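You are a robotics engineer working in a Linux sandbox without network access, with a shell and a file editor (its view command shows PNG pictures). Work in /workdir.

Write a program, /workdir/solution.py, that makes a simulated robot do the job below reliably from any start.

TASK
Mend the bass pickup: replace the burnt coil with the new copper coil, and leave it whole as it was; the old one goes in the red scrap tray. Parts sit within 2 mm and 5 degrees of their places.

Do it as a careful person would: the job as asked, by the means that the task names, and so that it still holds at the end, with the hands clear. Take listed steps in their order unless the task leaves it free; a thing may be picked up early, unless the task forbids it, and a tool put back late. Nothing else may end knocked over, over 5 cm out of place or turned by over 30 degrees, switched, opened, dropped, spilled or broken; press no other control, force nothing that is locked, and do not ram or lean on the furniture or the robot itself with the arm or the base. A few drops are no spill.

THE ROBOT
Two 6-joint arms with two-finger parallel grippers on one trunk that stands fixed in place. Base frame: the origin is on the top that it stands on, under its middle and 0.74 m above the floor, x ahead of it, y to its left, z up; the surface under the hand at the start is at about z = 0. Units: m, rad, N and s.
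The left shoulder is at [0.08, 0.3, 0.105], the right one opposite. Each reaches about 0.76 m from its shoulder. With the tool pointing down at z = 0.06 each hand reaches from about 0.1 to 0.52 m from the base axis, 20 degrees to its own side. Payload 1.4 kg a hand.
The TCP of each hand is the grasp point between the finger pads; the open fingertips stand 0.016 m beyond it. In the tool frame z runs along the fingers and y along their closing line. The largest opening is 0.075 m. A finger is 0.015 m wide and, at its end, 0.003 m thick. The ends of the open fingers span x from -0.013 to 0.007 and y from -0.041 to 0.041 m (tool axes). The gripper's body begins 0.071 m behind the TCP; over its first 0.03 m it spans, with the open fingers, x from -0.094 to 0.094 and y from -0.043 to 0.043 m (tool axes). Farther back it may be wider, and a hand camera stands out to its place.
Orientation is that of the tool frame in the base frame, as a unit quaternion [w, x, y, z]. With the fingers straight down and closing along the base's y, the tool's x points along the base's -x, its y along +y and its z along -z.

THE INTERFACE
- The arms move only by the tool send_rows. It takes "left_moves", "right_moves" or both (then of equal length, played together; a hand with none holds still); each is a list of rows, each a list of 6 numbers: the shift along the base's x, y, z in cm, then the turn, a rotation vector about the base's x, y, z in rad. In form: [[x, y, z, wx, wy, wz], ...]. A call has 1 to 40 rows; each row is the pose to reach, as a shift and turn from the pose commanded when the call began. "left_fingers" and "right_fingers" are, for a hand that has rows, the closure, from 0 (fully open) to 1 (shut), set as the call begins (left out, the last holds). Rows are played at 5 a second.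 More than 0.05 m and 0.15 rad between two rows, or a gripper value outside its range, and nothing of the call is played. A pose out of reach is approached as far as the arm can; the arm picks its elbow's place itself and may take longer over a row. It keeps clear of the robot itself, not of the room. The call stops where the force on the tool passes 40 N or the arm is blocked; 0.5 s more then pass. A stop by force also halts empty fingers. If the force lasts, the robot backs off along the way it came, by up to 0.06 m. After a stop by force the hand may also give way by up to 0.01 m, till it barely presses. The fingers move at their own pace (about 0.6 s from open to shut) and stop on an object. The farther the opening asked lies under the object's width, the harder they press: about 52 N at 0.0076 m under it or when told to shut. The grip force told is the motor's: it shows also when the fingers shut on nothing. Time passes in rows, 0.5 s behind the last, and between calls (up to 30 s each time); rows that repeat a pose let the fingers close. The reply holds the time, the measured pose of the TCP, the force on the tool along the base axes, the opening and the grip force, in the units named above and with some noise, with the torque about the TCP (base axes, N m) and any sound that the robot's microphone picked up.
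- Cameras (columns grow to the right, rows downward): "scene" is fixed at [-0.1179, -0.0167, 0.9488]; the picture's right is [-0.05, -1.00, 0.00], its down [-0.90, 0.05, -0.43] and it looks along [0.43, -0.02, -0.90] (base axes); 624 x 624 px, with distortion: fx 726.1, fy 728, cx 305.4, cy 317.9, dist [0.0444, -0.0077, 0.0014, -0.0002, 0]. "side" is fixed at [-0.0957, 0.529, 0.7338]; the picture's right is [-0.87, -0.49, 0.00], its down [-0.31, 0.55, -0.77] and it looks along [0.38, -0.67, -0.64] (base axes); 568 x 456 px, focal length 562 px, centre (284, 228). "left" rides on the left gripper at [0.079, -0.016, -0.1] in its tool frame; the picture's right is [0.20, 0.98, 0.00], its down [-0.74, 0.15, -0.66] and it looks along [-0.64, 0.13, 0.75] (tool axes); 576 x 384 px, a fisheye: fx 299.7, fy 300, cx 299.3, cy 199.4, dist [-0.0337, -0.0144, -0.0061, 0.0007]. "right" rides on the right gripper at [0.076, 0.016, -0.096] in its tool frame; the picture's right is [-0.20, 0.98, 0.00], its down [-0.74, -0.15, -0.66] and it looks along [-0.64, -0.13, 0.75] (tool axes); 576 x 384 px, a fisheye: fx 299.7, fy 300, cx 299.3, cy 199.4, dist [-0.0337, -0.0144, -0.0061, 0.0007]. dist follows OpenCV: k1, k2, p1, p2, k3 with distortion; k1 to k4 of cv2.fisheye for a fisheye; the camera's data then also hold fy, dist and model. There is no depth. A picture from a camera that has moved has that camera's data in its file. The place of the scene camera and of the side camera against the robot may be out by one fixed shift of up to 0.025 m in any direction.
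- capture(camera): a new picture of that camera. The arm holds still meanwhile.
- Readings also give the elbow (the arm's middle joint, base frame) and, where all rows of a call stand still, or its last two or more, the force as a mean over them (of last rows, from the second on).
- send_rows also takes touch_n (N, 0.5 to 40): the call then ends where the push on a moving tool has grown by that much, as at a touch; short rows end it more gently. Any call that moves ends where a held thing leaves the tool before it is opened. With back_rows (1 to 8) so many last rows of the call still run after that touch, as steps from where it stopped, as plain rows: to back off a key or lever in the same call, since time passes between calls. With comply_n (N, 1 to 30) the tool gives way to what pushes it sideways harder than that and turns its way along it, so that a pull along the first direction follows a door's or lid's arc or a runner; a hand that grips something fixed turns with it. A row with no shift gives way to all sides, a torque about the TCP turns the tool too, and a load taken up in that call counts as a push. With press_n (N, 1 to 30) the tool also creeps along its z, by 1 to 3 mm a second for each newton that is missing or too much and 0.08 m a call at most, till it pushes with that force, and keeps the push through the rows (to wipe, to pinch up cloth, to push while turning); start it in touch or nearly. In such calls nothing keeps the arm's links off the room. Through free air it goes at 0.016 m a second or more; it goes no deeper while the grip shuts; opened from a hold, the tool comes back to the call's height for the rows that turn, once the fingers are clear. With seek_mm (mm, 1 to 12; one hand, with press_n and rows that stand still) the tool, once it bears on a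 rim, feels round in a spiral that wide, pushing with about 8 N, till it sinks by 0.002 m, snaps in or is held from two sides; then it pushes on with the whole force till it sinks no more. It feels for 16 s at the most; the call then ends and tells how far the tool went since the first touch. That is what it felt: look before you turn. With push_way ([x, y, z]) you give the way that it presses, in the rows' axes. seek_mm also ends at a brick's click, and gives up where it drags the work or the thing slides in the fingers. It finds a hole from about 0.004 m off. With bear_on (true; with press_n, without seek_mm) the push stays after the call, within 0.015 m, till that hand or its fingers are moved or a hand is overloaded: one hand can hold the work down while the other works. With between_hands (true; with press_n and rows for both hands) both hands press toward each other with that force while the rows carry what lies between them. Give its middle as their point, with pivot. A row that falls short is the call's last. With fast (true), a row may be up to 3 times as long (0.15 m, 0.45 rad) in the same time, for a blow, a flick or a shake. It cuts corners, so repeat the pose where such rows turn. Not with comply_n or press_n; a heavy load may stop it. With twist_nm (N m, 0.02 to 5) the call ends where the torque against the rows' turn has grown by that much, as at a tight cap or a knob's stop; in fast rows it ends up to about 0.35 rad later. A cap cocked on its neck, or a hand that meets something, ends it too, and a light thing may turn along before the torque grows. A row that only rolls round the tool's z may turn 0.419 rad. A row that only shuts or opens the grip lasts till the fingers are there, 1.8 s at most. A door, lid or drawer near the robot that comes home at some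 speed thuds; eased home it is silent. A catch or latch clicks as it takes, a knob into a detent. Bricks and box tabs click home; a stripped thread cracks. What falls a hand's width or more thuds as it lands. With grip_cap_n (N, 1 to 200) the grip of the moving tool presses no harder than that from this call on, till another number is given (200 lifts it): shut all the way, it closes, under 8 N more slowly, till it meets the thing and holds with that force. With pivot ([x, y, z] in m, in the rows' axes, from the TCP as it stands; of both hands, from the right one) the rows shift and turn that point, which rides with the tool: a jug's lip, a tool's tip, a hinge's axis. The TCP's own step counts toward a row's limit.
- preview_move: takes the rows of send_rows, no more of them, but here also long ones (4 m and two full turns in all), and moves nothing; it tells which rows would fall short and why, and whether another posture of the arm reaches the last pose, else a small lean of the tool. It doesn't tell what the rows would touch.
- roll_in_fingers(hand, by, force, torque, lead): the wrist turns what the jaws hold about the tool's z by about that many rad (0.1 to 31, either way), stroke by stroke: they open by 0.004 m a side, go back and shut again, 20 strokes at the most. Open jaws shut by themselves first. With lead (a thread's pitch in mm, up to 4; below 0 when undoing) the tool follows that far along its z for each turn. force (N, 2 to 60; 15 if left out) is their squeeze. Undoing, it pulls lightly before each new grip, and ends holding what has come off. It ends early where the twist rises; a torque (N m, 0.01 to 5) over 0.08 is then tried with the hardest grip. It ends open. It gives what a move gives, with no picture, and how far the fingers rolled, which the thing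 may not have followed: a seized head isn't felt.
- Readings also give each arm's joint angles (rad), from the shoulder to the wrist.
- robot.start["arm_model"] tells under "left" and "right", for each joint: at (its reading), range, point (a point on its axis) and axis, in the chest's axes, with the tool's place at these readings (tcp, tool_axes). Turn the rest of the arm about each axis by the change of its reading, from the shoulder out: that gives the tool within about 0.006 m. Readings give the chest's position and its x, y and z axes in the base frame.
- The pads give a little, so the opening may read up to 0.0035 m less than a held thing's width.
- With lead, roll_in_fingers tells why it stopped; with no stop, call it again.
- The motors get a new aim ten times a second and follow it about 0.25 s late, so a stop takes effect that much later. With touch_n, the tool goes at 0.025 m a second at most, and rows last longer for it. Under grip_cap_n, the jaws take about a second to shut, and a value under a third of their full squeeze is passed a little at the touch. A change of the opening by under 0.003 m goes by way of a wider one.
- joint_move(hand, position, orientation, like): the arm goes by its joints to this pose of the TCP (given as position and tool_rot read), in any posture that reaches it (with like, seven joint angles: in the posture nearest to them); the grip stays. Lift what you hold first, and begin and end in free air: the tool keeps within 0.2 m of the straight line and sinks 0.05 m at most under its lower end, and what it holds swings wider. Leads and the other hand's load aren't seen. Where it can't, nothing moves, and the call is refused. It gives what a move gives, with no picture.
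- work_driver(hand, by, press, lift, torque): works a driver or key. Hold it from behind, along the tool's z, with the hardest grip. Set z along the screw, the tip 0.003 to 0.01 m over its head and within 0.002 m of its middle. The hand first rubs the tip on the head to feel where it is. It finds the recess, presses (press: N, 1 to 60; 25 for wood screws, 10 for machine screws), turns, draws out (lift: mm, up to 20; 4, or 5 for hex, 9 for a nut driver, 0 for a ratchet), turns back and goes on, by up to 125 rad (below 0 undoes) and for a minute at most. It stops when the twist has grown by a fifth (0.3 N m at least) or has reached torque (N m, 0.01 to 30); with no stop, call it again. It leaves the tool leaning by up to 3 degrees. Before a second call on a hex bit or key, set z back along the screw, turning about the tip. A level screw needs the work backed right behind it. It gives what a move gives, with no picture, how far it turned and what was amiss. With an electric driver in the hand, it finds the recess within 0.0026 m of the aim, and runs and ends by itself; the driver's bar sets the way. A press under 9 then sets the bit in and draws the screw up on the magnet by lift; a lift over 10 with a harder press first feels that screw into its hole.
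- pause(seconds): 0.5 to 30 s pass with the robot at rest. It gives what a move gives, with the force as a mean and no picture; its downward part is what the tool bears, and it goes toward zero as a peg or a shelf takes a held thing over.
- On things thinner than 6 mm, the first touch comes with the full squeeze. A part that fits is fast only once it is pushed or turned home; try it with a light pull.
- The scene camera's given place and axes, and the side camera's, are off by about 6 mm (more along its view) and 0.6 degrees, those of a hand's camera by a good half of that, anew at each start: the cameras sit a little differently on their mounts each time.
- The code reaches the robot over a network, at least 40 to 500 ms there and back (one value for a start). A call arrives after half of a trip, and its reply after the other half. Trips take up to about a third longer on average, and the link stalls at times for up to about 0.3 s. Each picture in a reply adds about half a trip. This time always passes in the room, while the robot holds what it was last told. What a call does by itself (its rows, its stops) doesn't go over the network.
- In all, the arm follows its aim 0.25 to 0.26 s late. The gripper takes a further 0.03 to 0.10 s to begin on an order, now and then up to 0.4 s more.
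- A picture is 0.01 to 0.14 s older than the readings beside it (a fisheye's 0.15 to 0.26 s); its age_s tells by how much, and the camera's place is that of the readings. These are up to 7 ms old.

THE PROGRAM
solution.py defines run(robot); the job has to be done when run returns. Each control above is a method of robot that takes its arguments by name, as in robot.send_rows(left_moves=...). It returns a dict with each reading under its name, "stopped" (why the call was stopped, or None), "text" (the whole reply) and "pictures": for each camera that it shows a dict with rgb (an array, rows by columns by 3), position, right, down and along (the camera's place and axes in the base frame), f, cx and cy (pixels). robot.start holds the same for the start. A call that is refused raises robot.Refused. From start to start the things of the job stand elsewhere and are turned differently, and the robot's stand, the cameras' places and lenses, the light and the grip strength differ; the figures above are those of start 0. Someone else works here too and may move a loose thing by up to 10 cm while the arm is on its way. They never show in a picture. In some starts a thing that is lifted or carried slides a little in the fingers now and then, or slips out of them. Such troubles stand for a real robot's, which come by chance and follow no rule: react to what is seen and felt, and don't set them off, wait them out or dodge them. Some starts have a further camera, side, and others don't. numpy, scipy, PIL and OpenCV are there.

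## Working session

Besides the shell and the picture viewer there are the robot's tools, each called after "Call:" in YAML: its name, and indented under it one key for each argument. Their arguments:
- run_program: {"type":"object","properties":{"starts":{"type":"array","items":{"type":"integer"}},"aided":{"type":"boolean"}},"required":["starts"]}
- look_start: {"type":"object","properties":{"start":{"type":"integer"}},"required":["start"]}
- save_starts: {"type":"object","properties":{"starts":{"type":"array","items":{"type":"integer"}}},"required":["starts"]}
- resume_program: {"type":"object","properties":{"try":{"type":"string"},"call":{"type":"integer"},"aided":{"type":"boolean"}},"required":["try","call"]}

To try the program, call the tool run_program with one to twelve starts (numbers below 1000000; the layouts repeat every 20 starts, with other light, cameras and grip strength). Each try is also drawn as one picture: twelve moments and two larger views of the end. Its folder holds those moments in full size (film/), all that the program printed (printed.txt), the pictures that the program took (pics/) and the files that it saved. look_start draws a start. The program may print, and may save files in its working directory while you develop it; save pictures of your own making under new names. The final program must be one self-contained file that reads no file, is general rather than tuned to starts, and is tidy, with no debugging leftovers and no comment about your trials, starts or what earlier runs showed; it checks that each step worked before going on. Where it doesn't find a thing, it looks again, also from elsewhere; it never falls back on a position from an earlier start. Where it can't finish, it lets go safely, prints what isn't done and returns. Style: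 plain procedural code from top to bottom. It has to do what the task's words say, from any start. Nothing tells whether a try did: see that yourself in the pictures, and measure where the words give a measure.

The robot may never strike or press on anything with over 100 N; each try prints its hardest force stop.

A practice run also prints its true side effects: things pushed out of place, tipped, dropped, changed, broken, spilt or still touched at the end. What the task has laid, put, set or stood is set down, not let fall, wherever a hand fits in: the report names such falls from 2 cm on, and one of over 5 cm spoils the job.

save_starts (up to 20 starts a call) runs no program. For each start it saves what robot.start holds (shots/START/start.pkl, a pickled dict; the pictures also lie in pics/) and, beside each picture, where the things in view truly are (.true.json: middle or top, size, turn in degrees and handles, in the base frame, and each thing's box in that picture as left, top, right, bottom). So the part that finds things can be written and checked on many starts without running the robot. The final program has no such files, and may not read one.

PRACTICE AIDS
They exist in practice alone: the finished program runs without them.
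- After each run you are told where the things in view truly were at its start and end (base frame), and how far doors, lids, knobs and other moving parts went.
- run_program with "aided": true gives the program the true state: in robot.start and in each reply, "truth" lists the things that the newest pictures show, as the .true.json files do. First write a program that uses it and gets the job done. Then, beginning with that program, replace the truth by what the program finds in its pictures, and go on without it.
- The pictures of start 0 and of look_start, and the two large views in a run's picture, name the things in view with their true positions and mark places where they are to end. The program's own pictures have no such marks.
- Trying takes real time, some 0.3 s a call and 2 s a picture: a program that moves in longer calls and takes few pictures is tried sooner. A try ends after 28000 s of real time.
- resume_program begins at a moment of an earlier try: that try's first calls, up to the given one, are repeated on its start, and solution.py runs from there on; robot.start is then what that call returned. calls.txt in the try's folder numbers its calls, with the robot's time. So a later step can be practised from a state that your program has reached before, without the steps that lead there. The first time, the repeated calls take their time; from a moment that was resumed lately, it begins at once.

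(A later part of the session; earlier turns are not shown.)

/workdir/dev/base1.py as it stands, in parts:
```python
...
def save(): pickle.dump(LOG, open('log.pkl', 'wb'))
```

View /tmp/a.png

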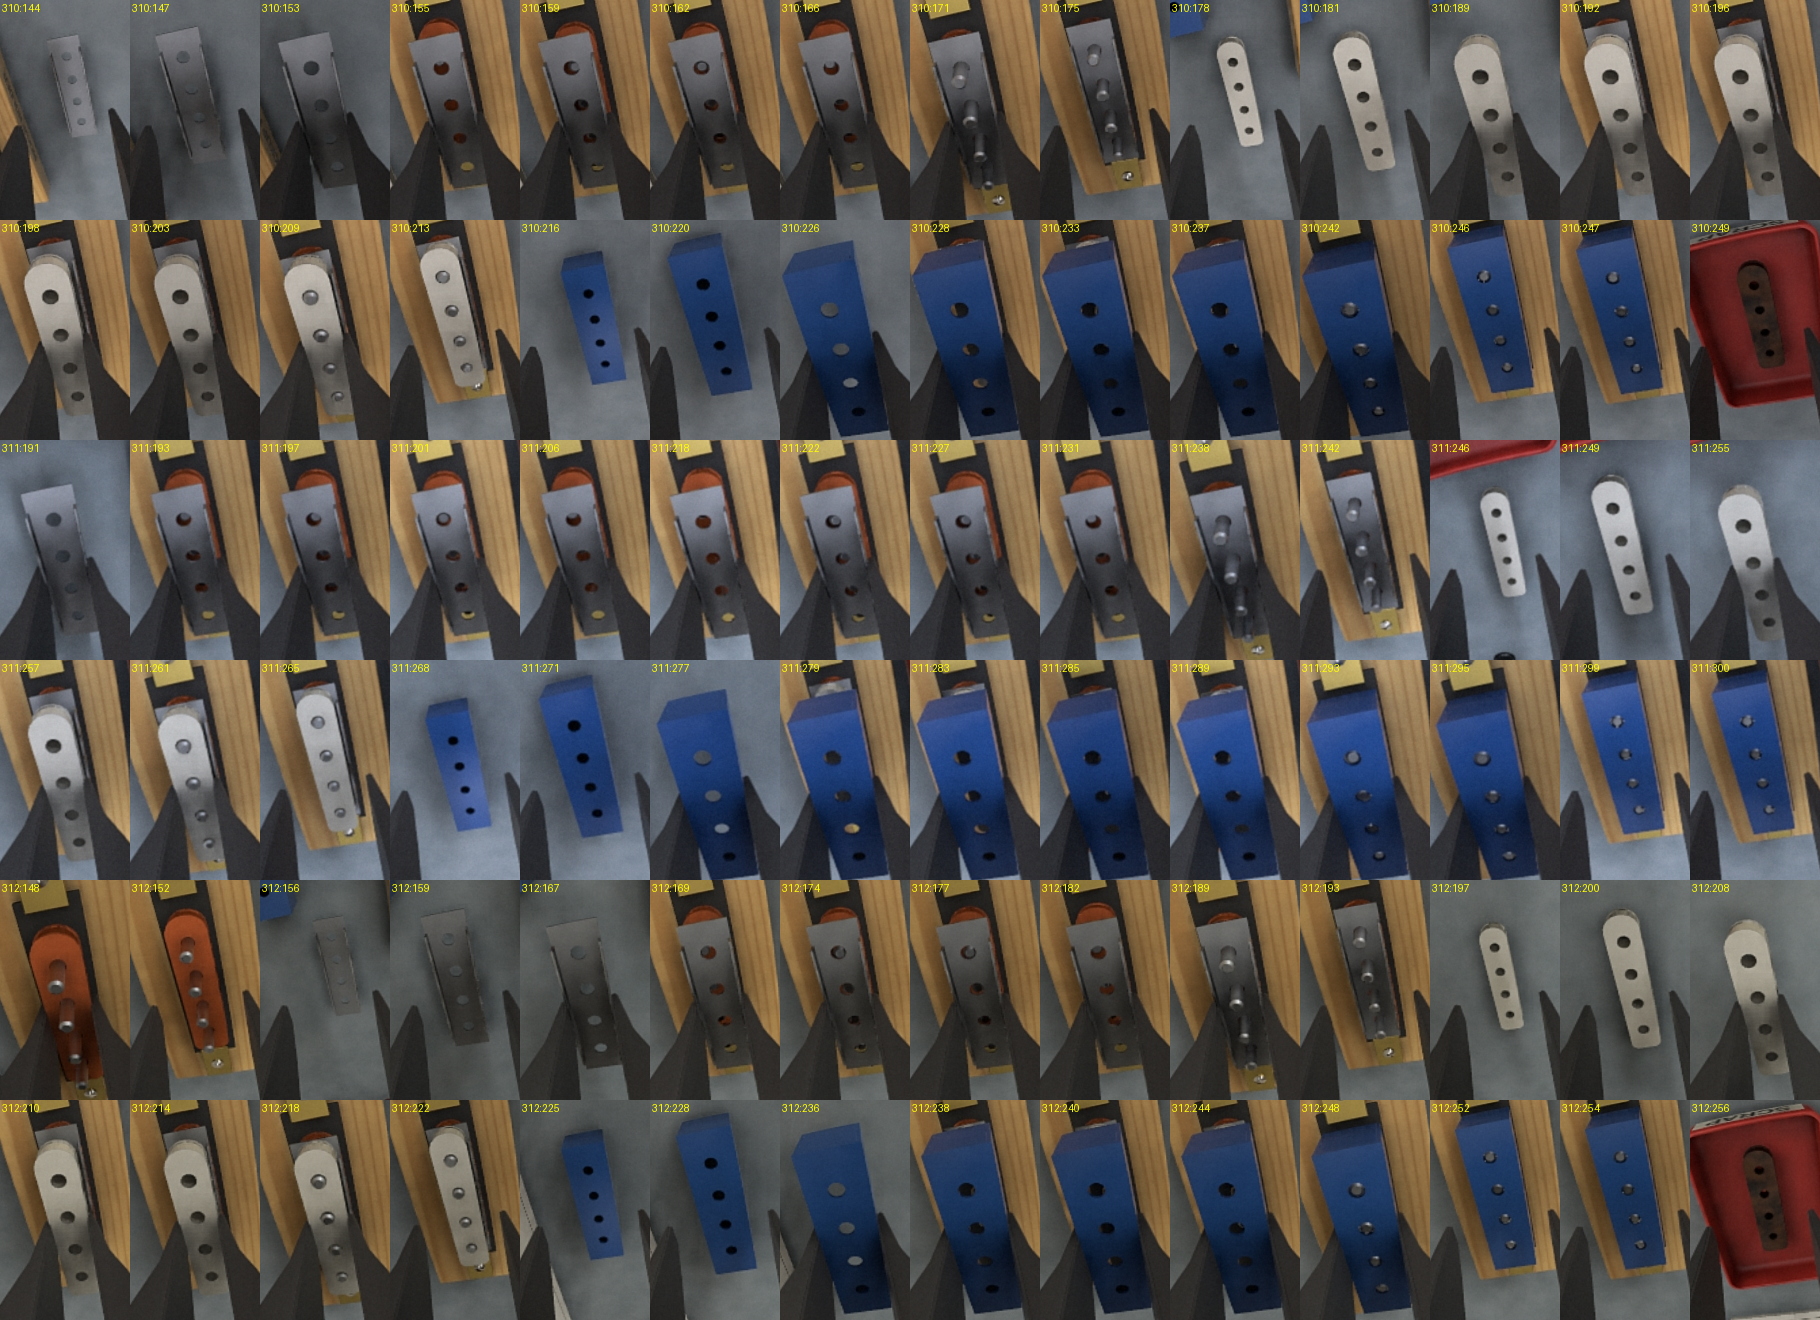

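View /tmp/b.png

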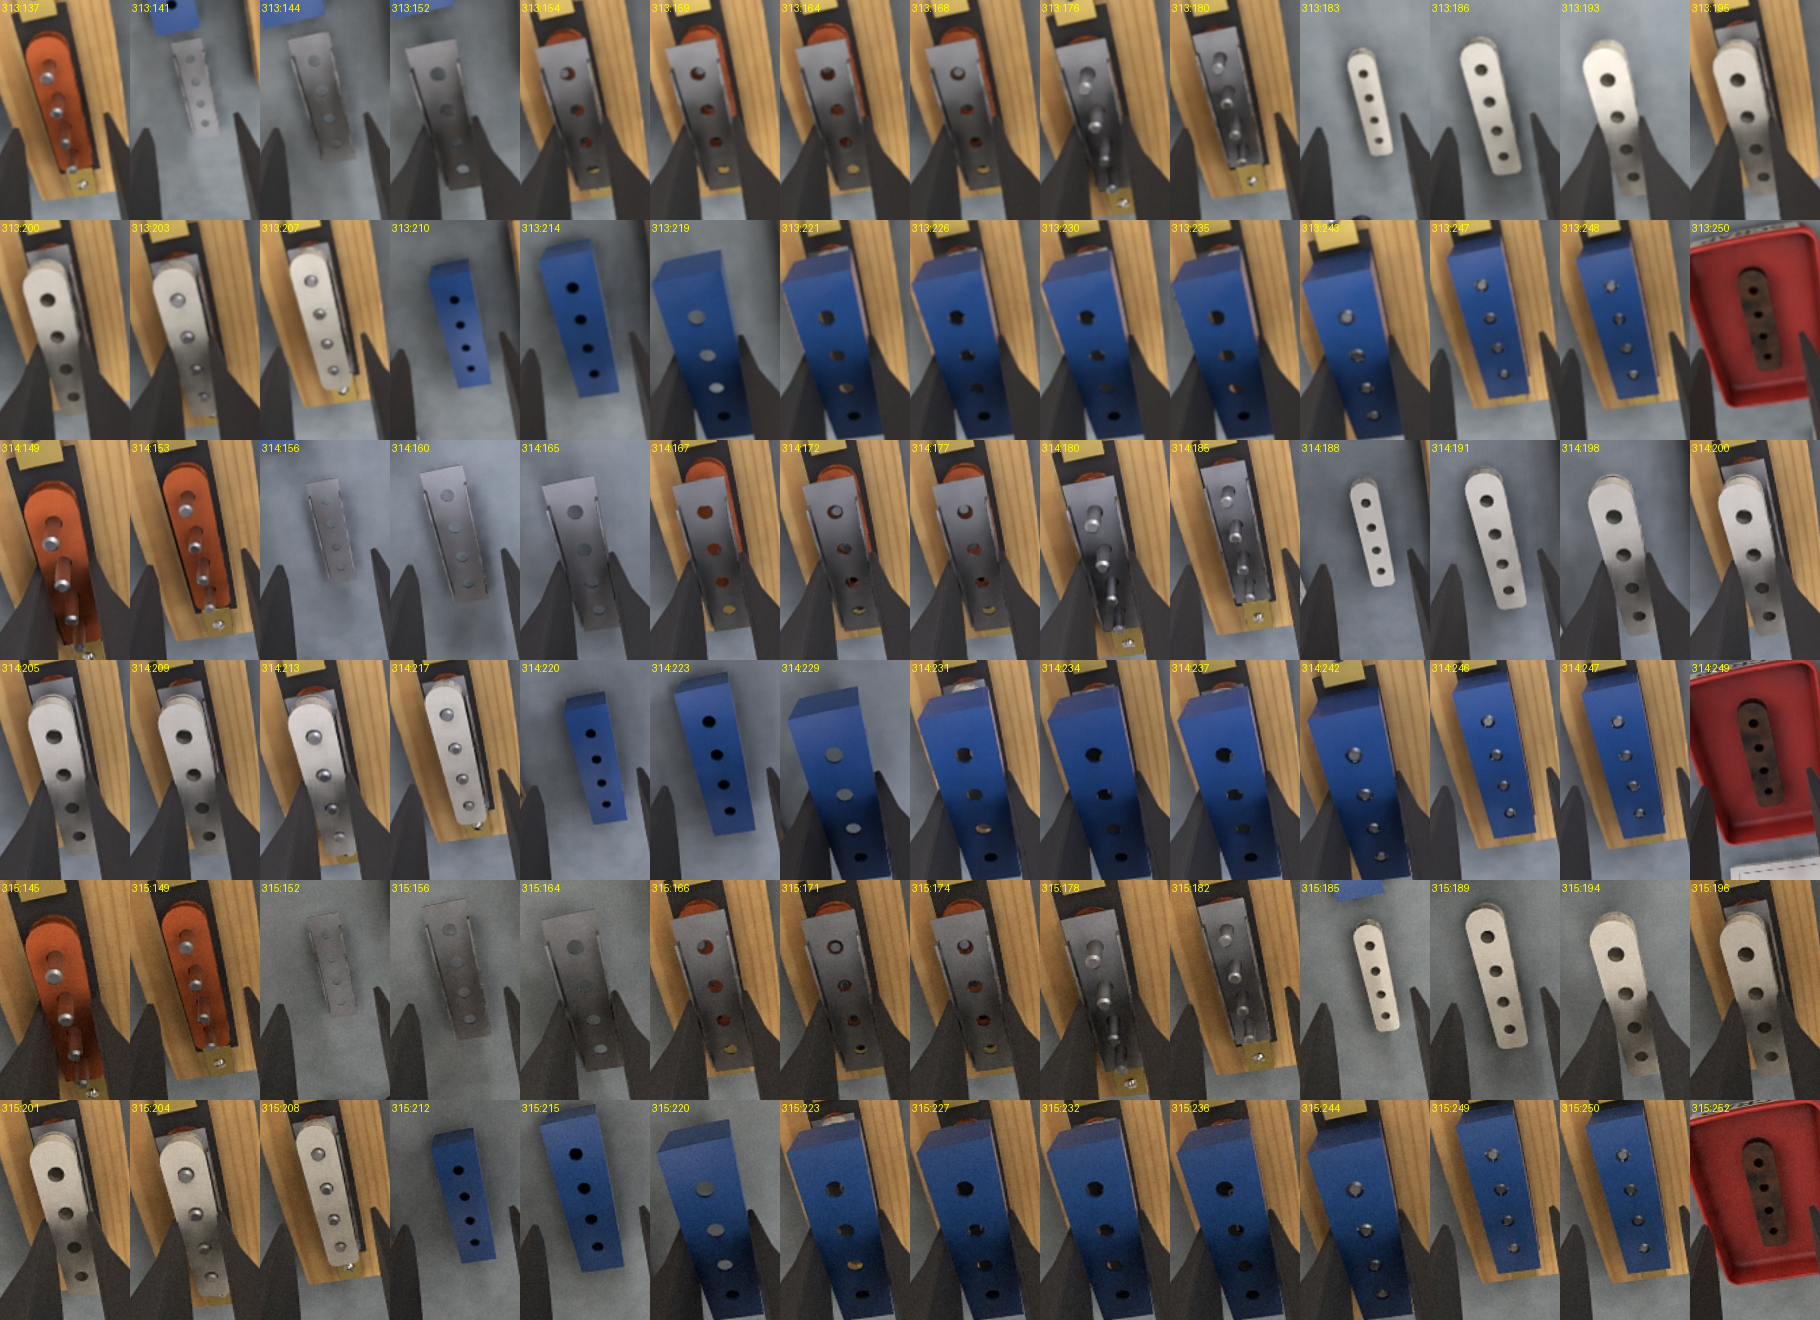

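View /tmp/c.png

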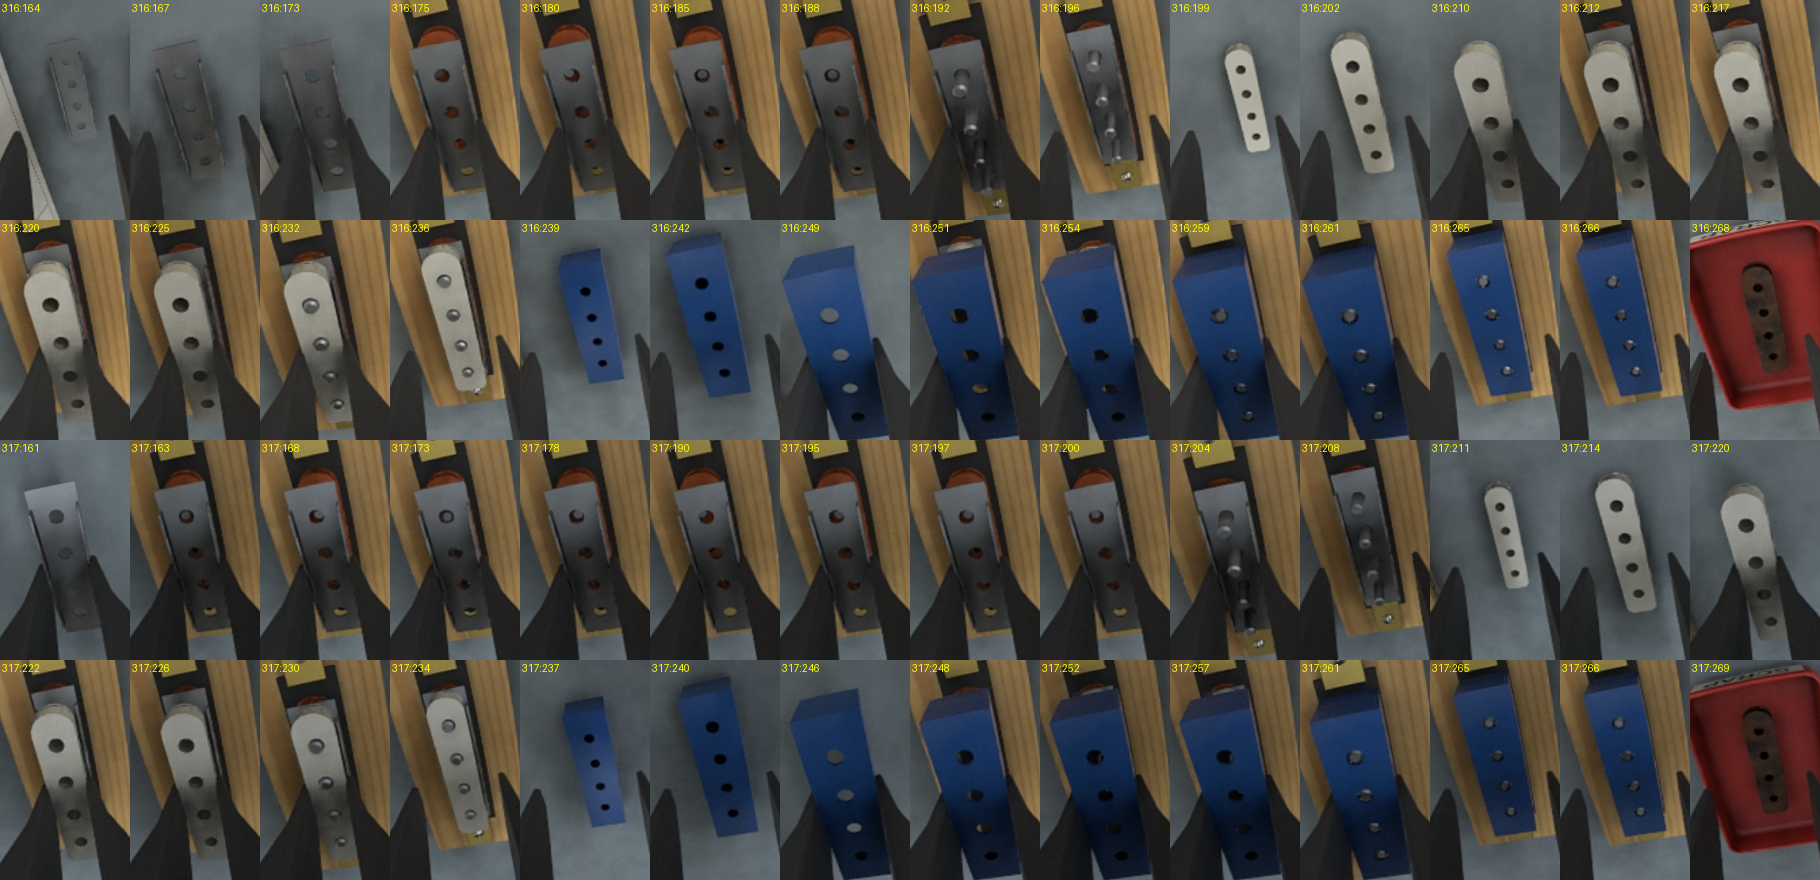

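View /tmp/d.png

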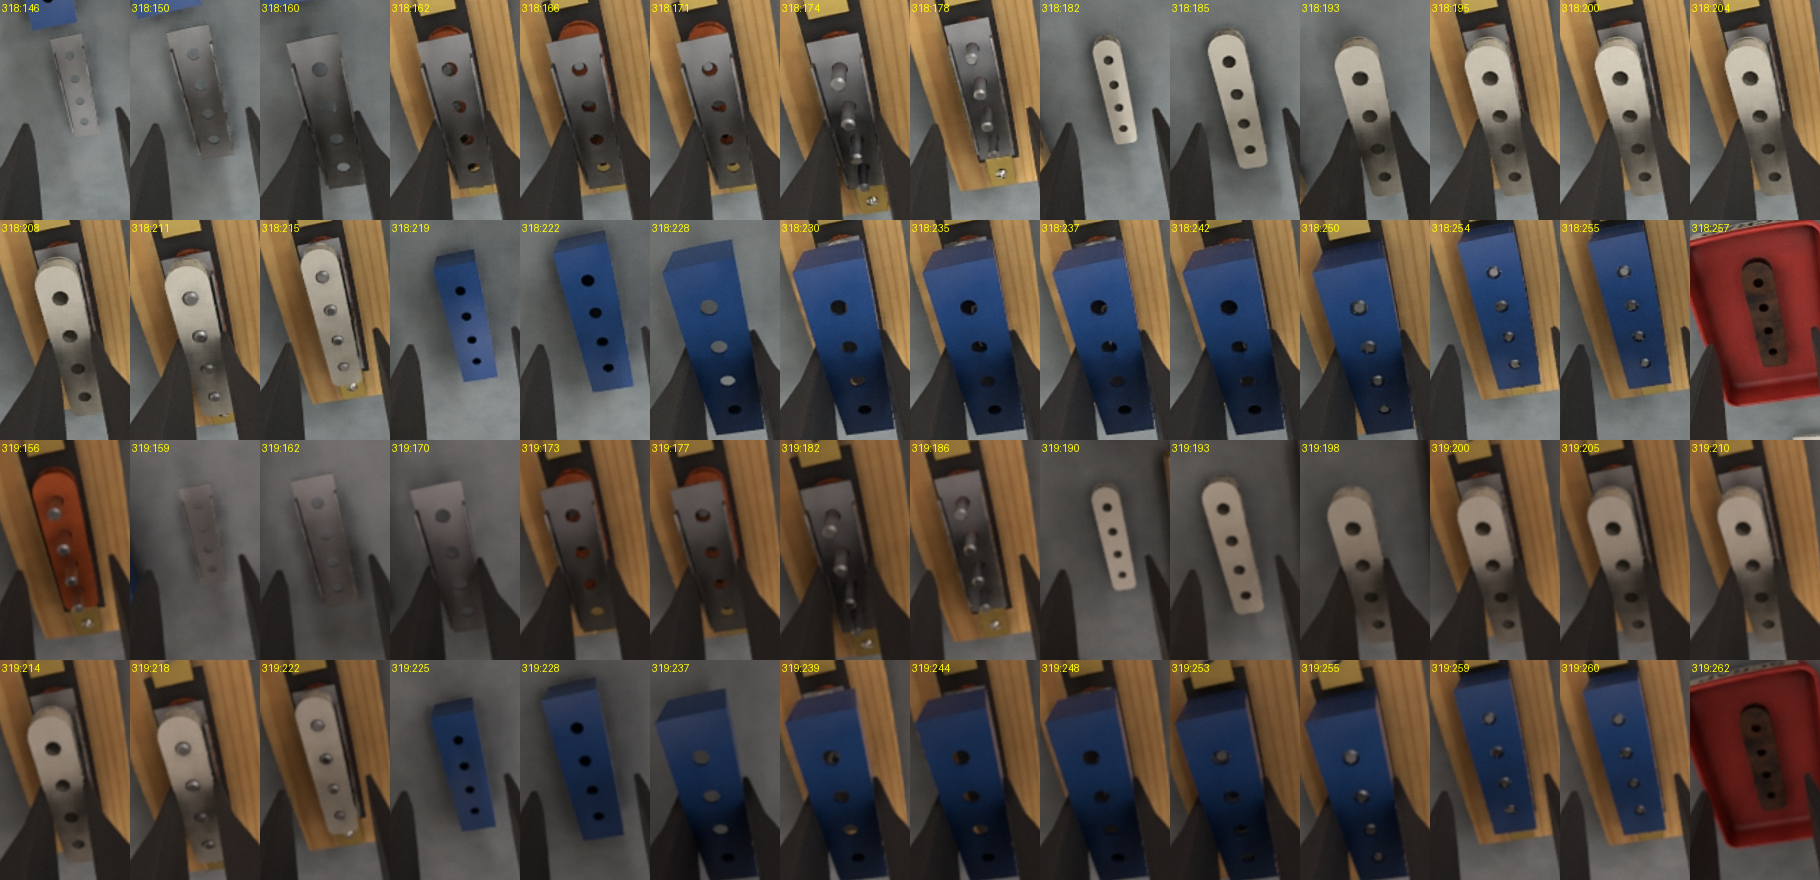

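```bash
cd /workdir; md5sum solution.py runs/056_start31*/solution.py | awk '{print $1}' | sort | uniq -c; tail -n 5 runs/056_start31*/printed.txt; python3 - <<'E'
import glob
from PIL import Image, ImageDraw
fs=sorted(glob.glob('runs/056_start311/pics/*_right.png'))[:-27]
w,h=230,154
W=Image.new('RGB',(w*8,h*((len(fs)+7)//8))); d=ImageDraw.Draw(W)
for k,f in enumerate(fs):
    W.paste(Image.open(f).convert('RGB').crop((115,20,485,268)).resize((w,h)),((k%8)*w,(k//8)*h)); d.text(((k%8)*w+2,(k//8)*h+2),f.split('/')[-1][:3],fill=(255,255,0))
W.save('/tmp/a.png')
E
```

```text
     11 30990ee0d458b50ee63aa4e2e6c15f8c
==> runs/056_start310/printed.txt <==
The pickup is mended and the burnt coil is in the scrap tray.

==> runs/056_start311/printed.txt <==
The pickup is mended and the burnt coil is in the scrap tray.

==> runs/056_start312/printed.txt <==
The pickup is mended and the burnt coil is in the scrap tray.

==> runs/056_start313/printed.txt <==
The pickup is mended and the burnt coil is in the scrap tray.

==> runs/056_start314/printed.txt <==
The pickup is mended and the burnt coil is in the scrap tray.

==> runs/056_start315/printed.txt <==
The pickup is mended and the burnt coil is in the scrap tray.

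==> runs/056_start316/printed.txt <==
The white coil is not in the fingers.
The white coil is not in the fingers.
The pickup is mended and the burnt coil is in the scrap tray.

==> runs/056_start317/printed.txt <==
The pickup is mended and the burnt coil is in the scrap tray.

==> runs/056_start318/printed.txt <==
The pickup is mended and the burnt coil is in the scrap tray.

==> runs/056_start319/printed.txt <==
The pickup is mended and the burnt coil is in the scrap tray.
```

View /tmp/a.png

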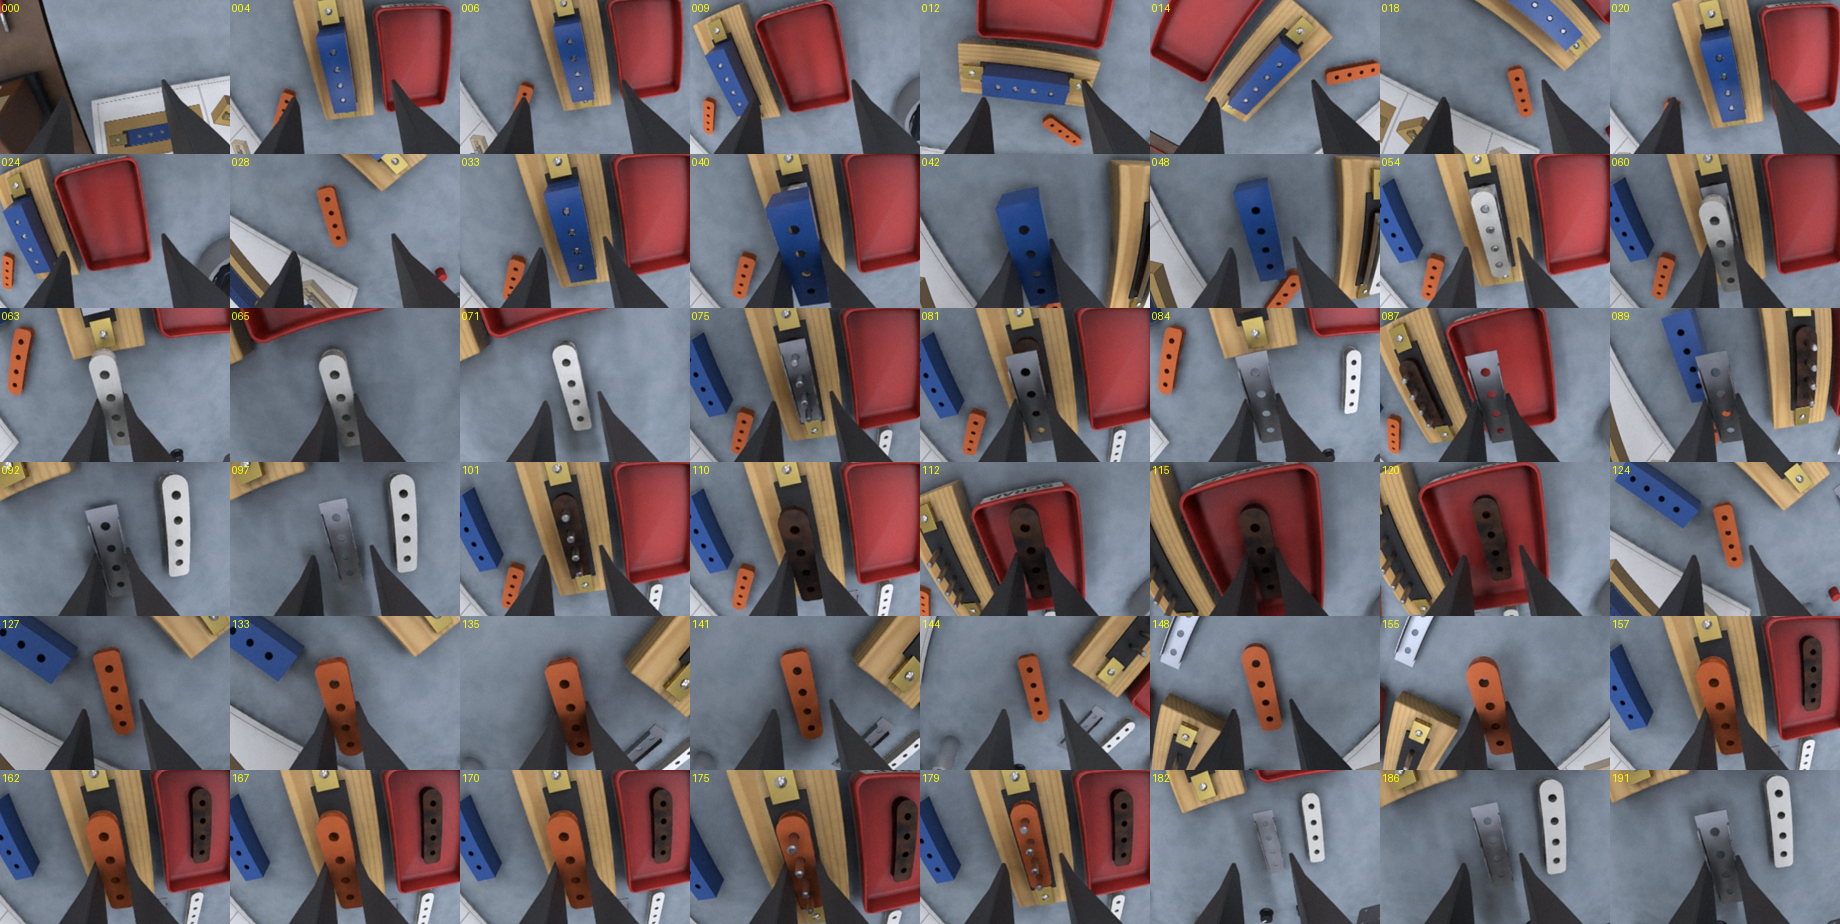

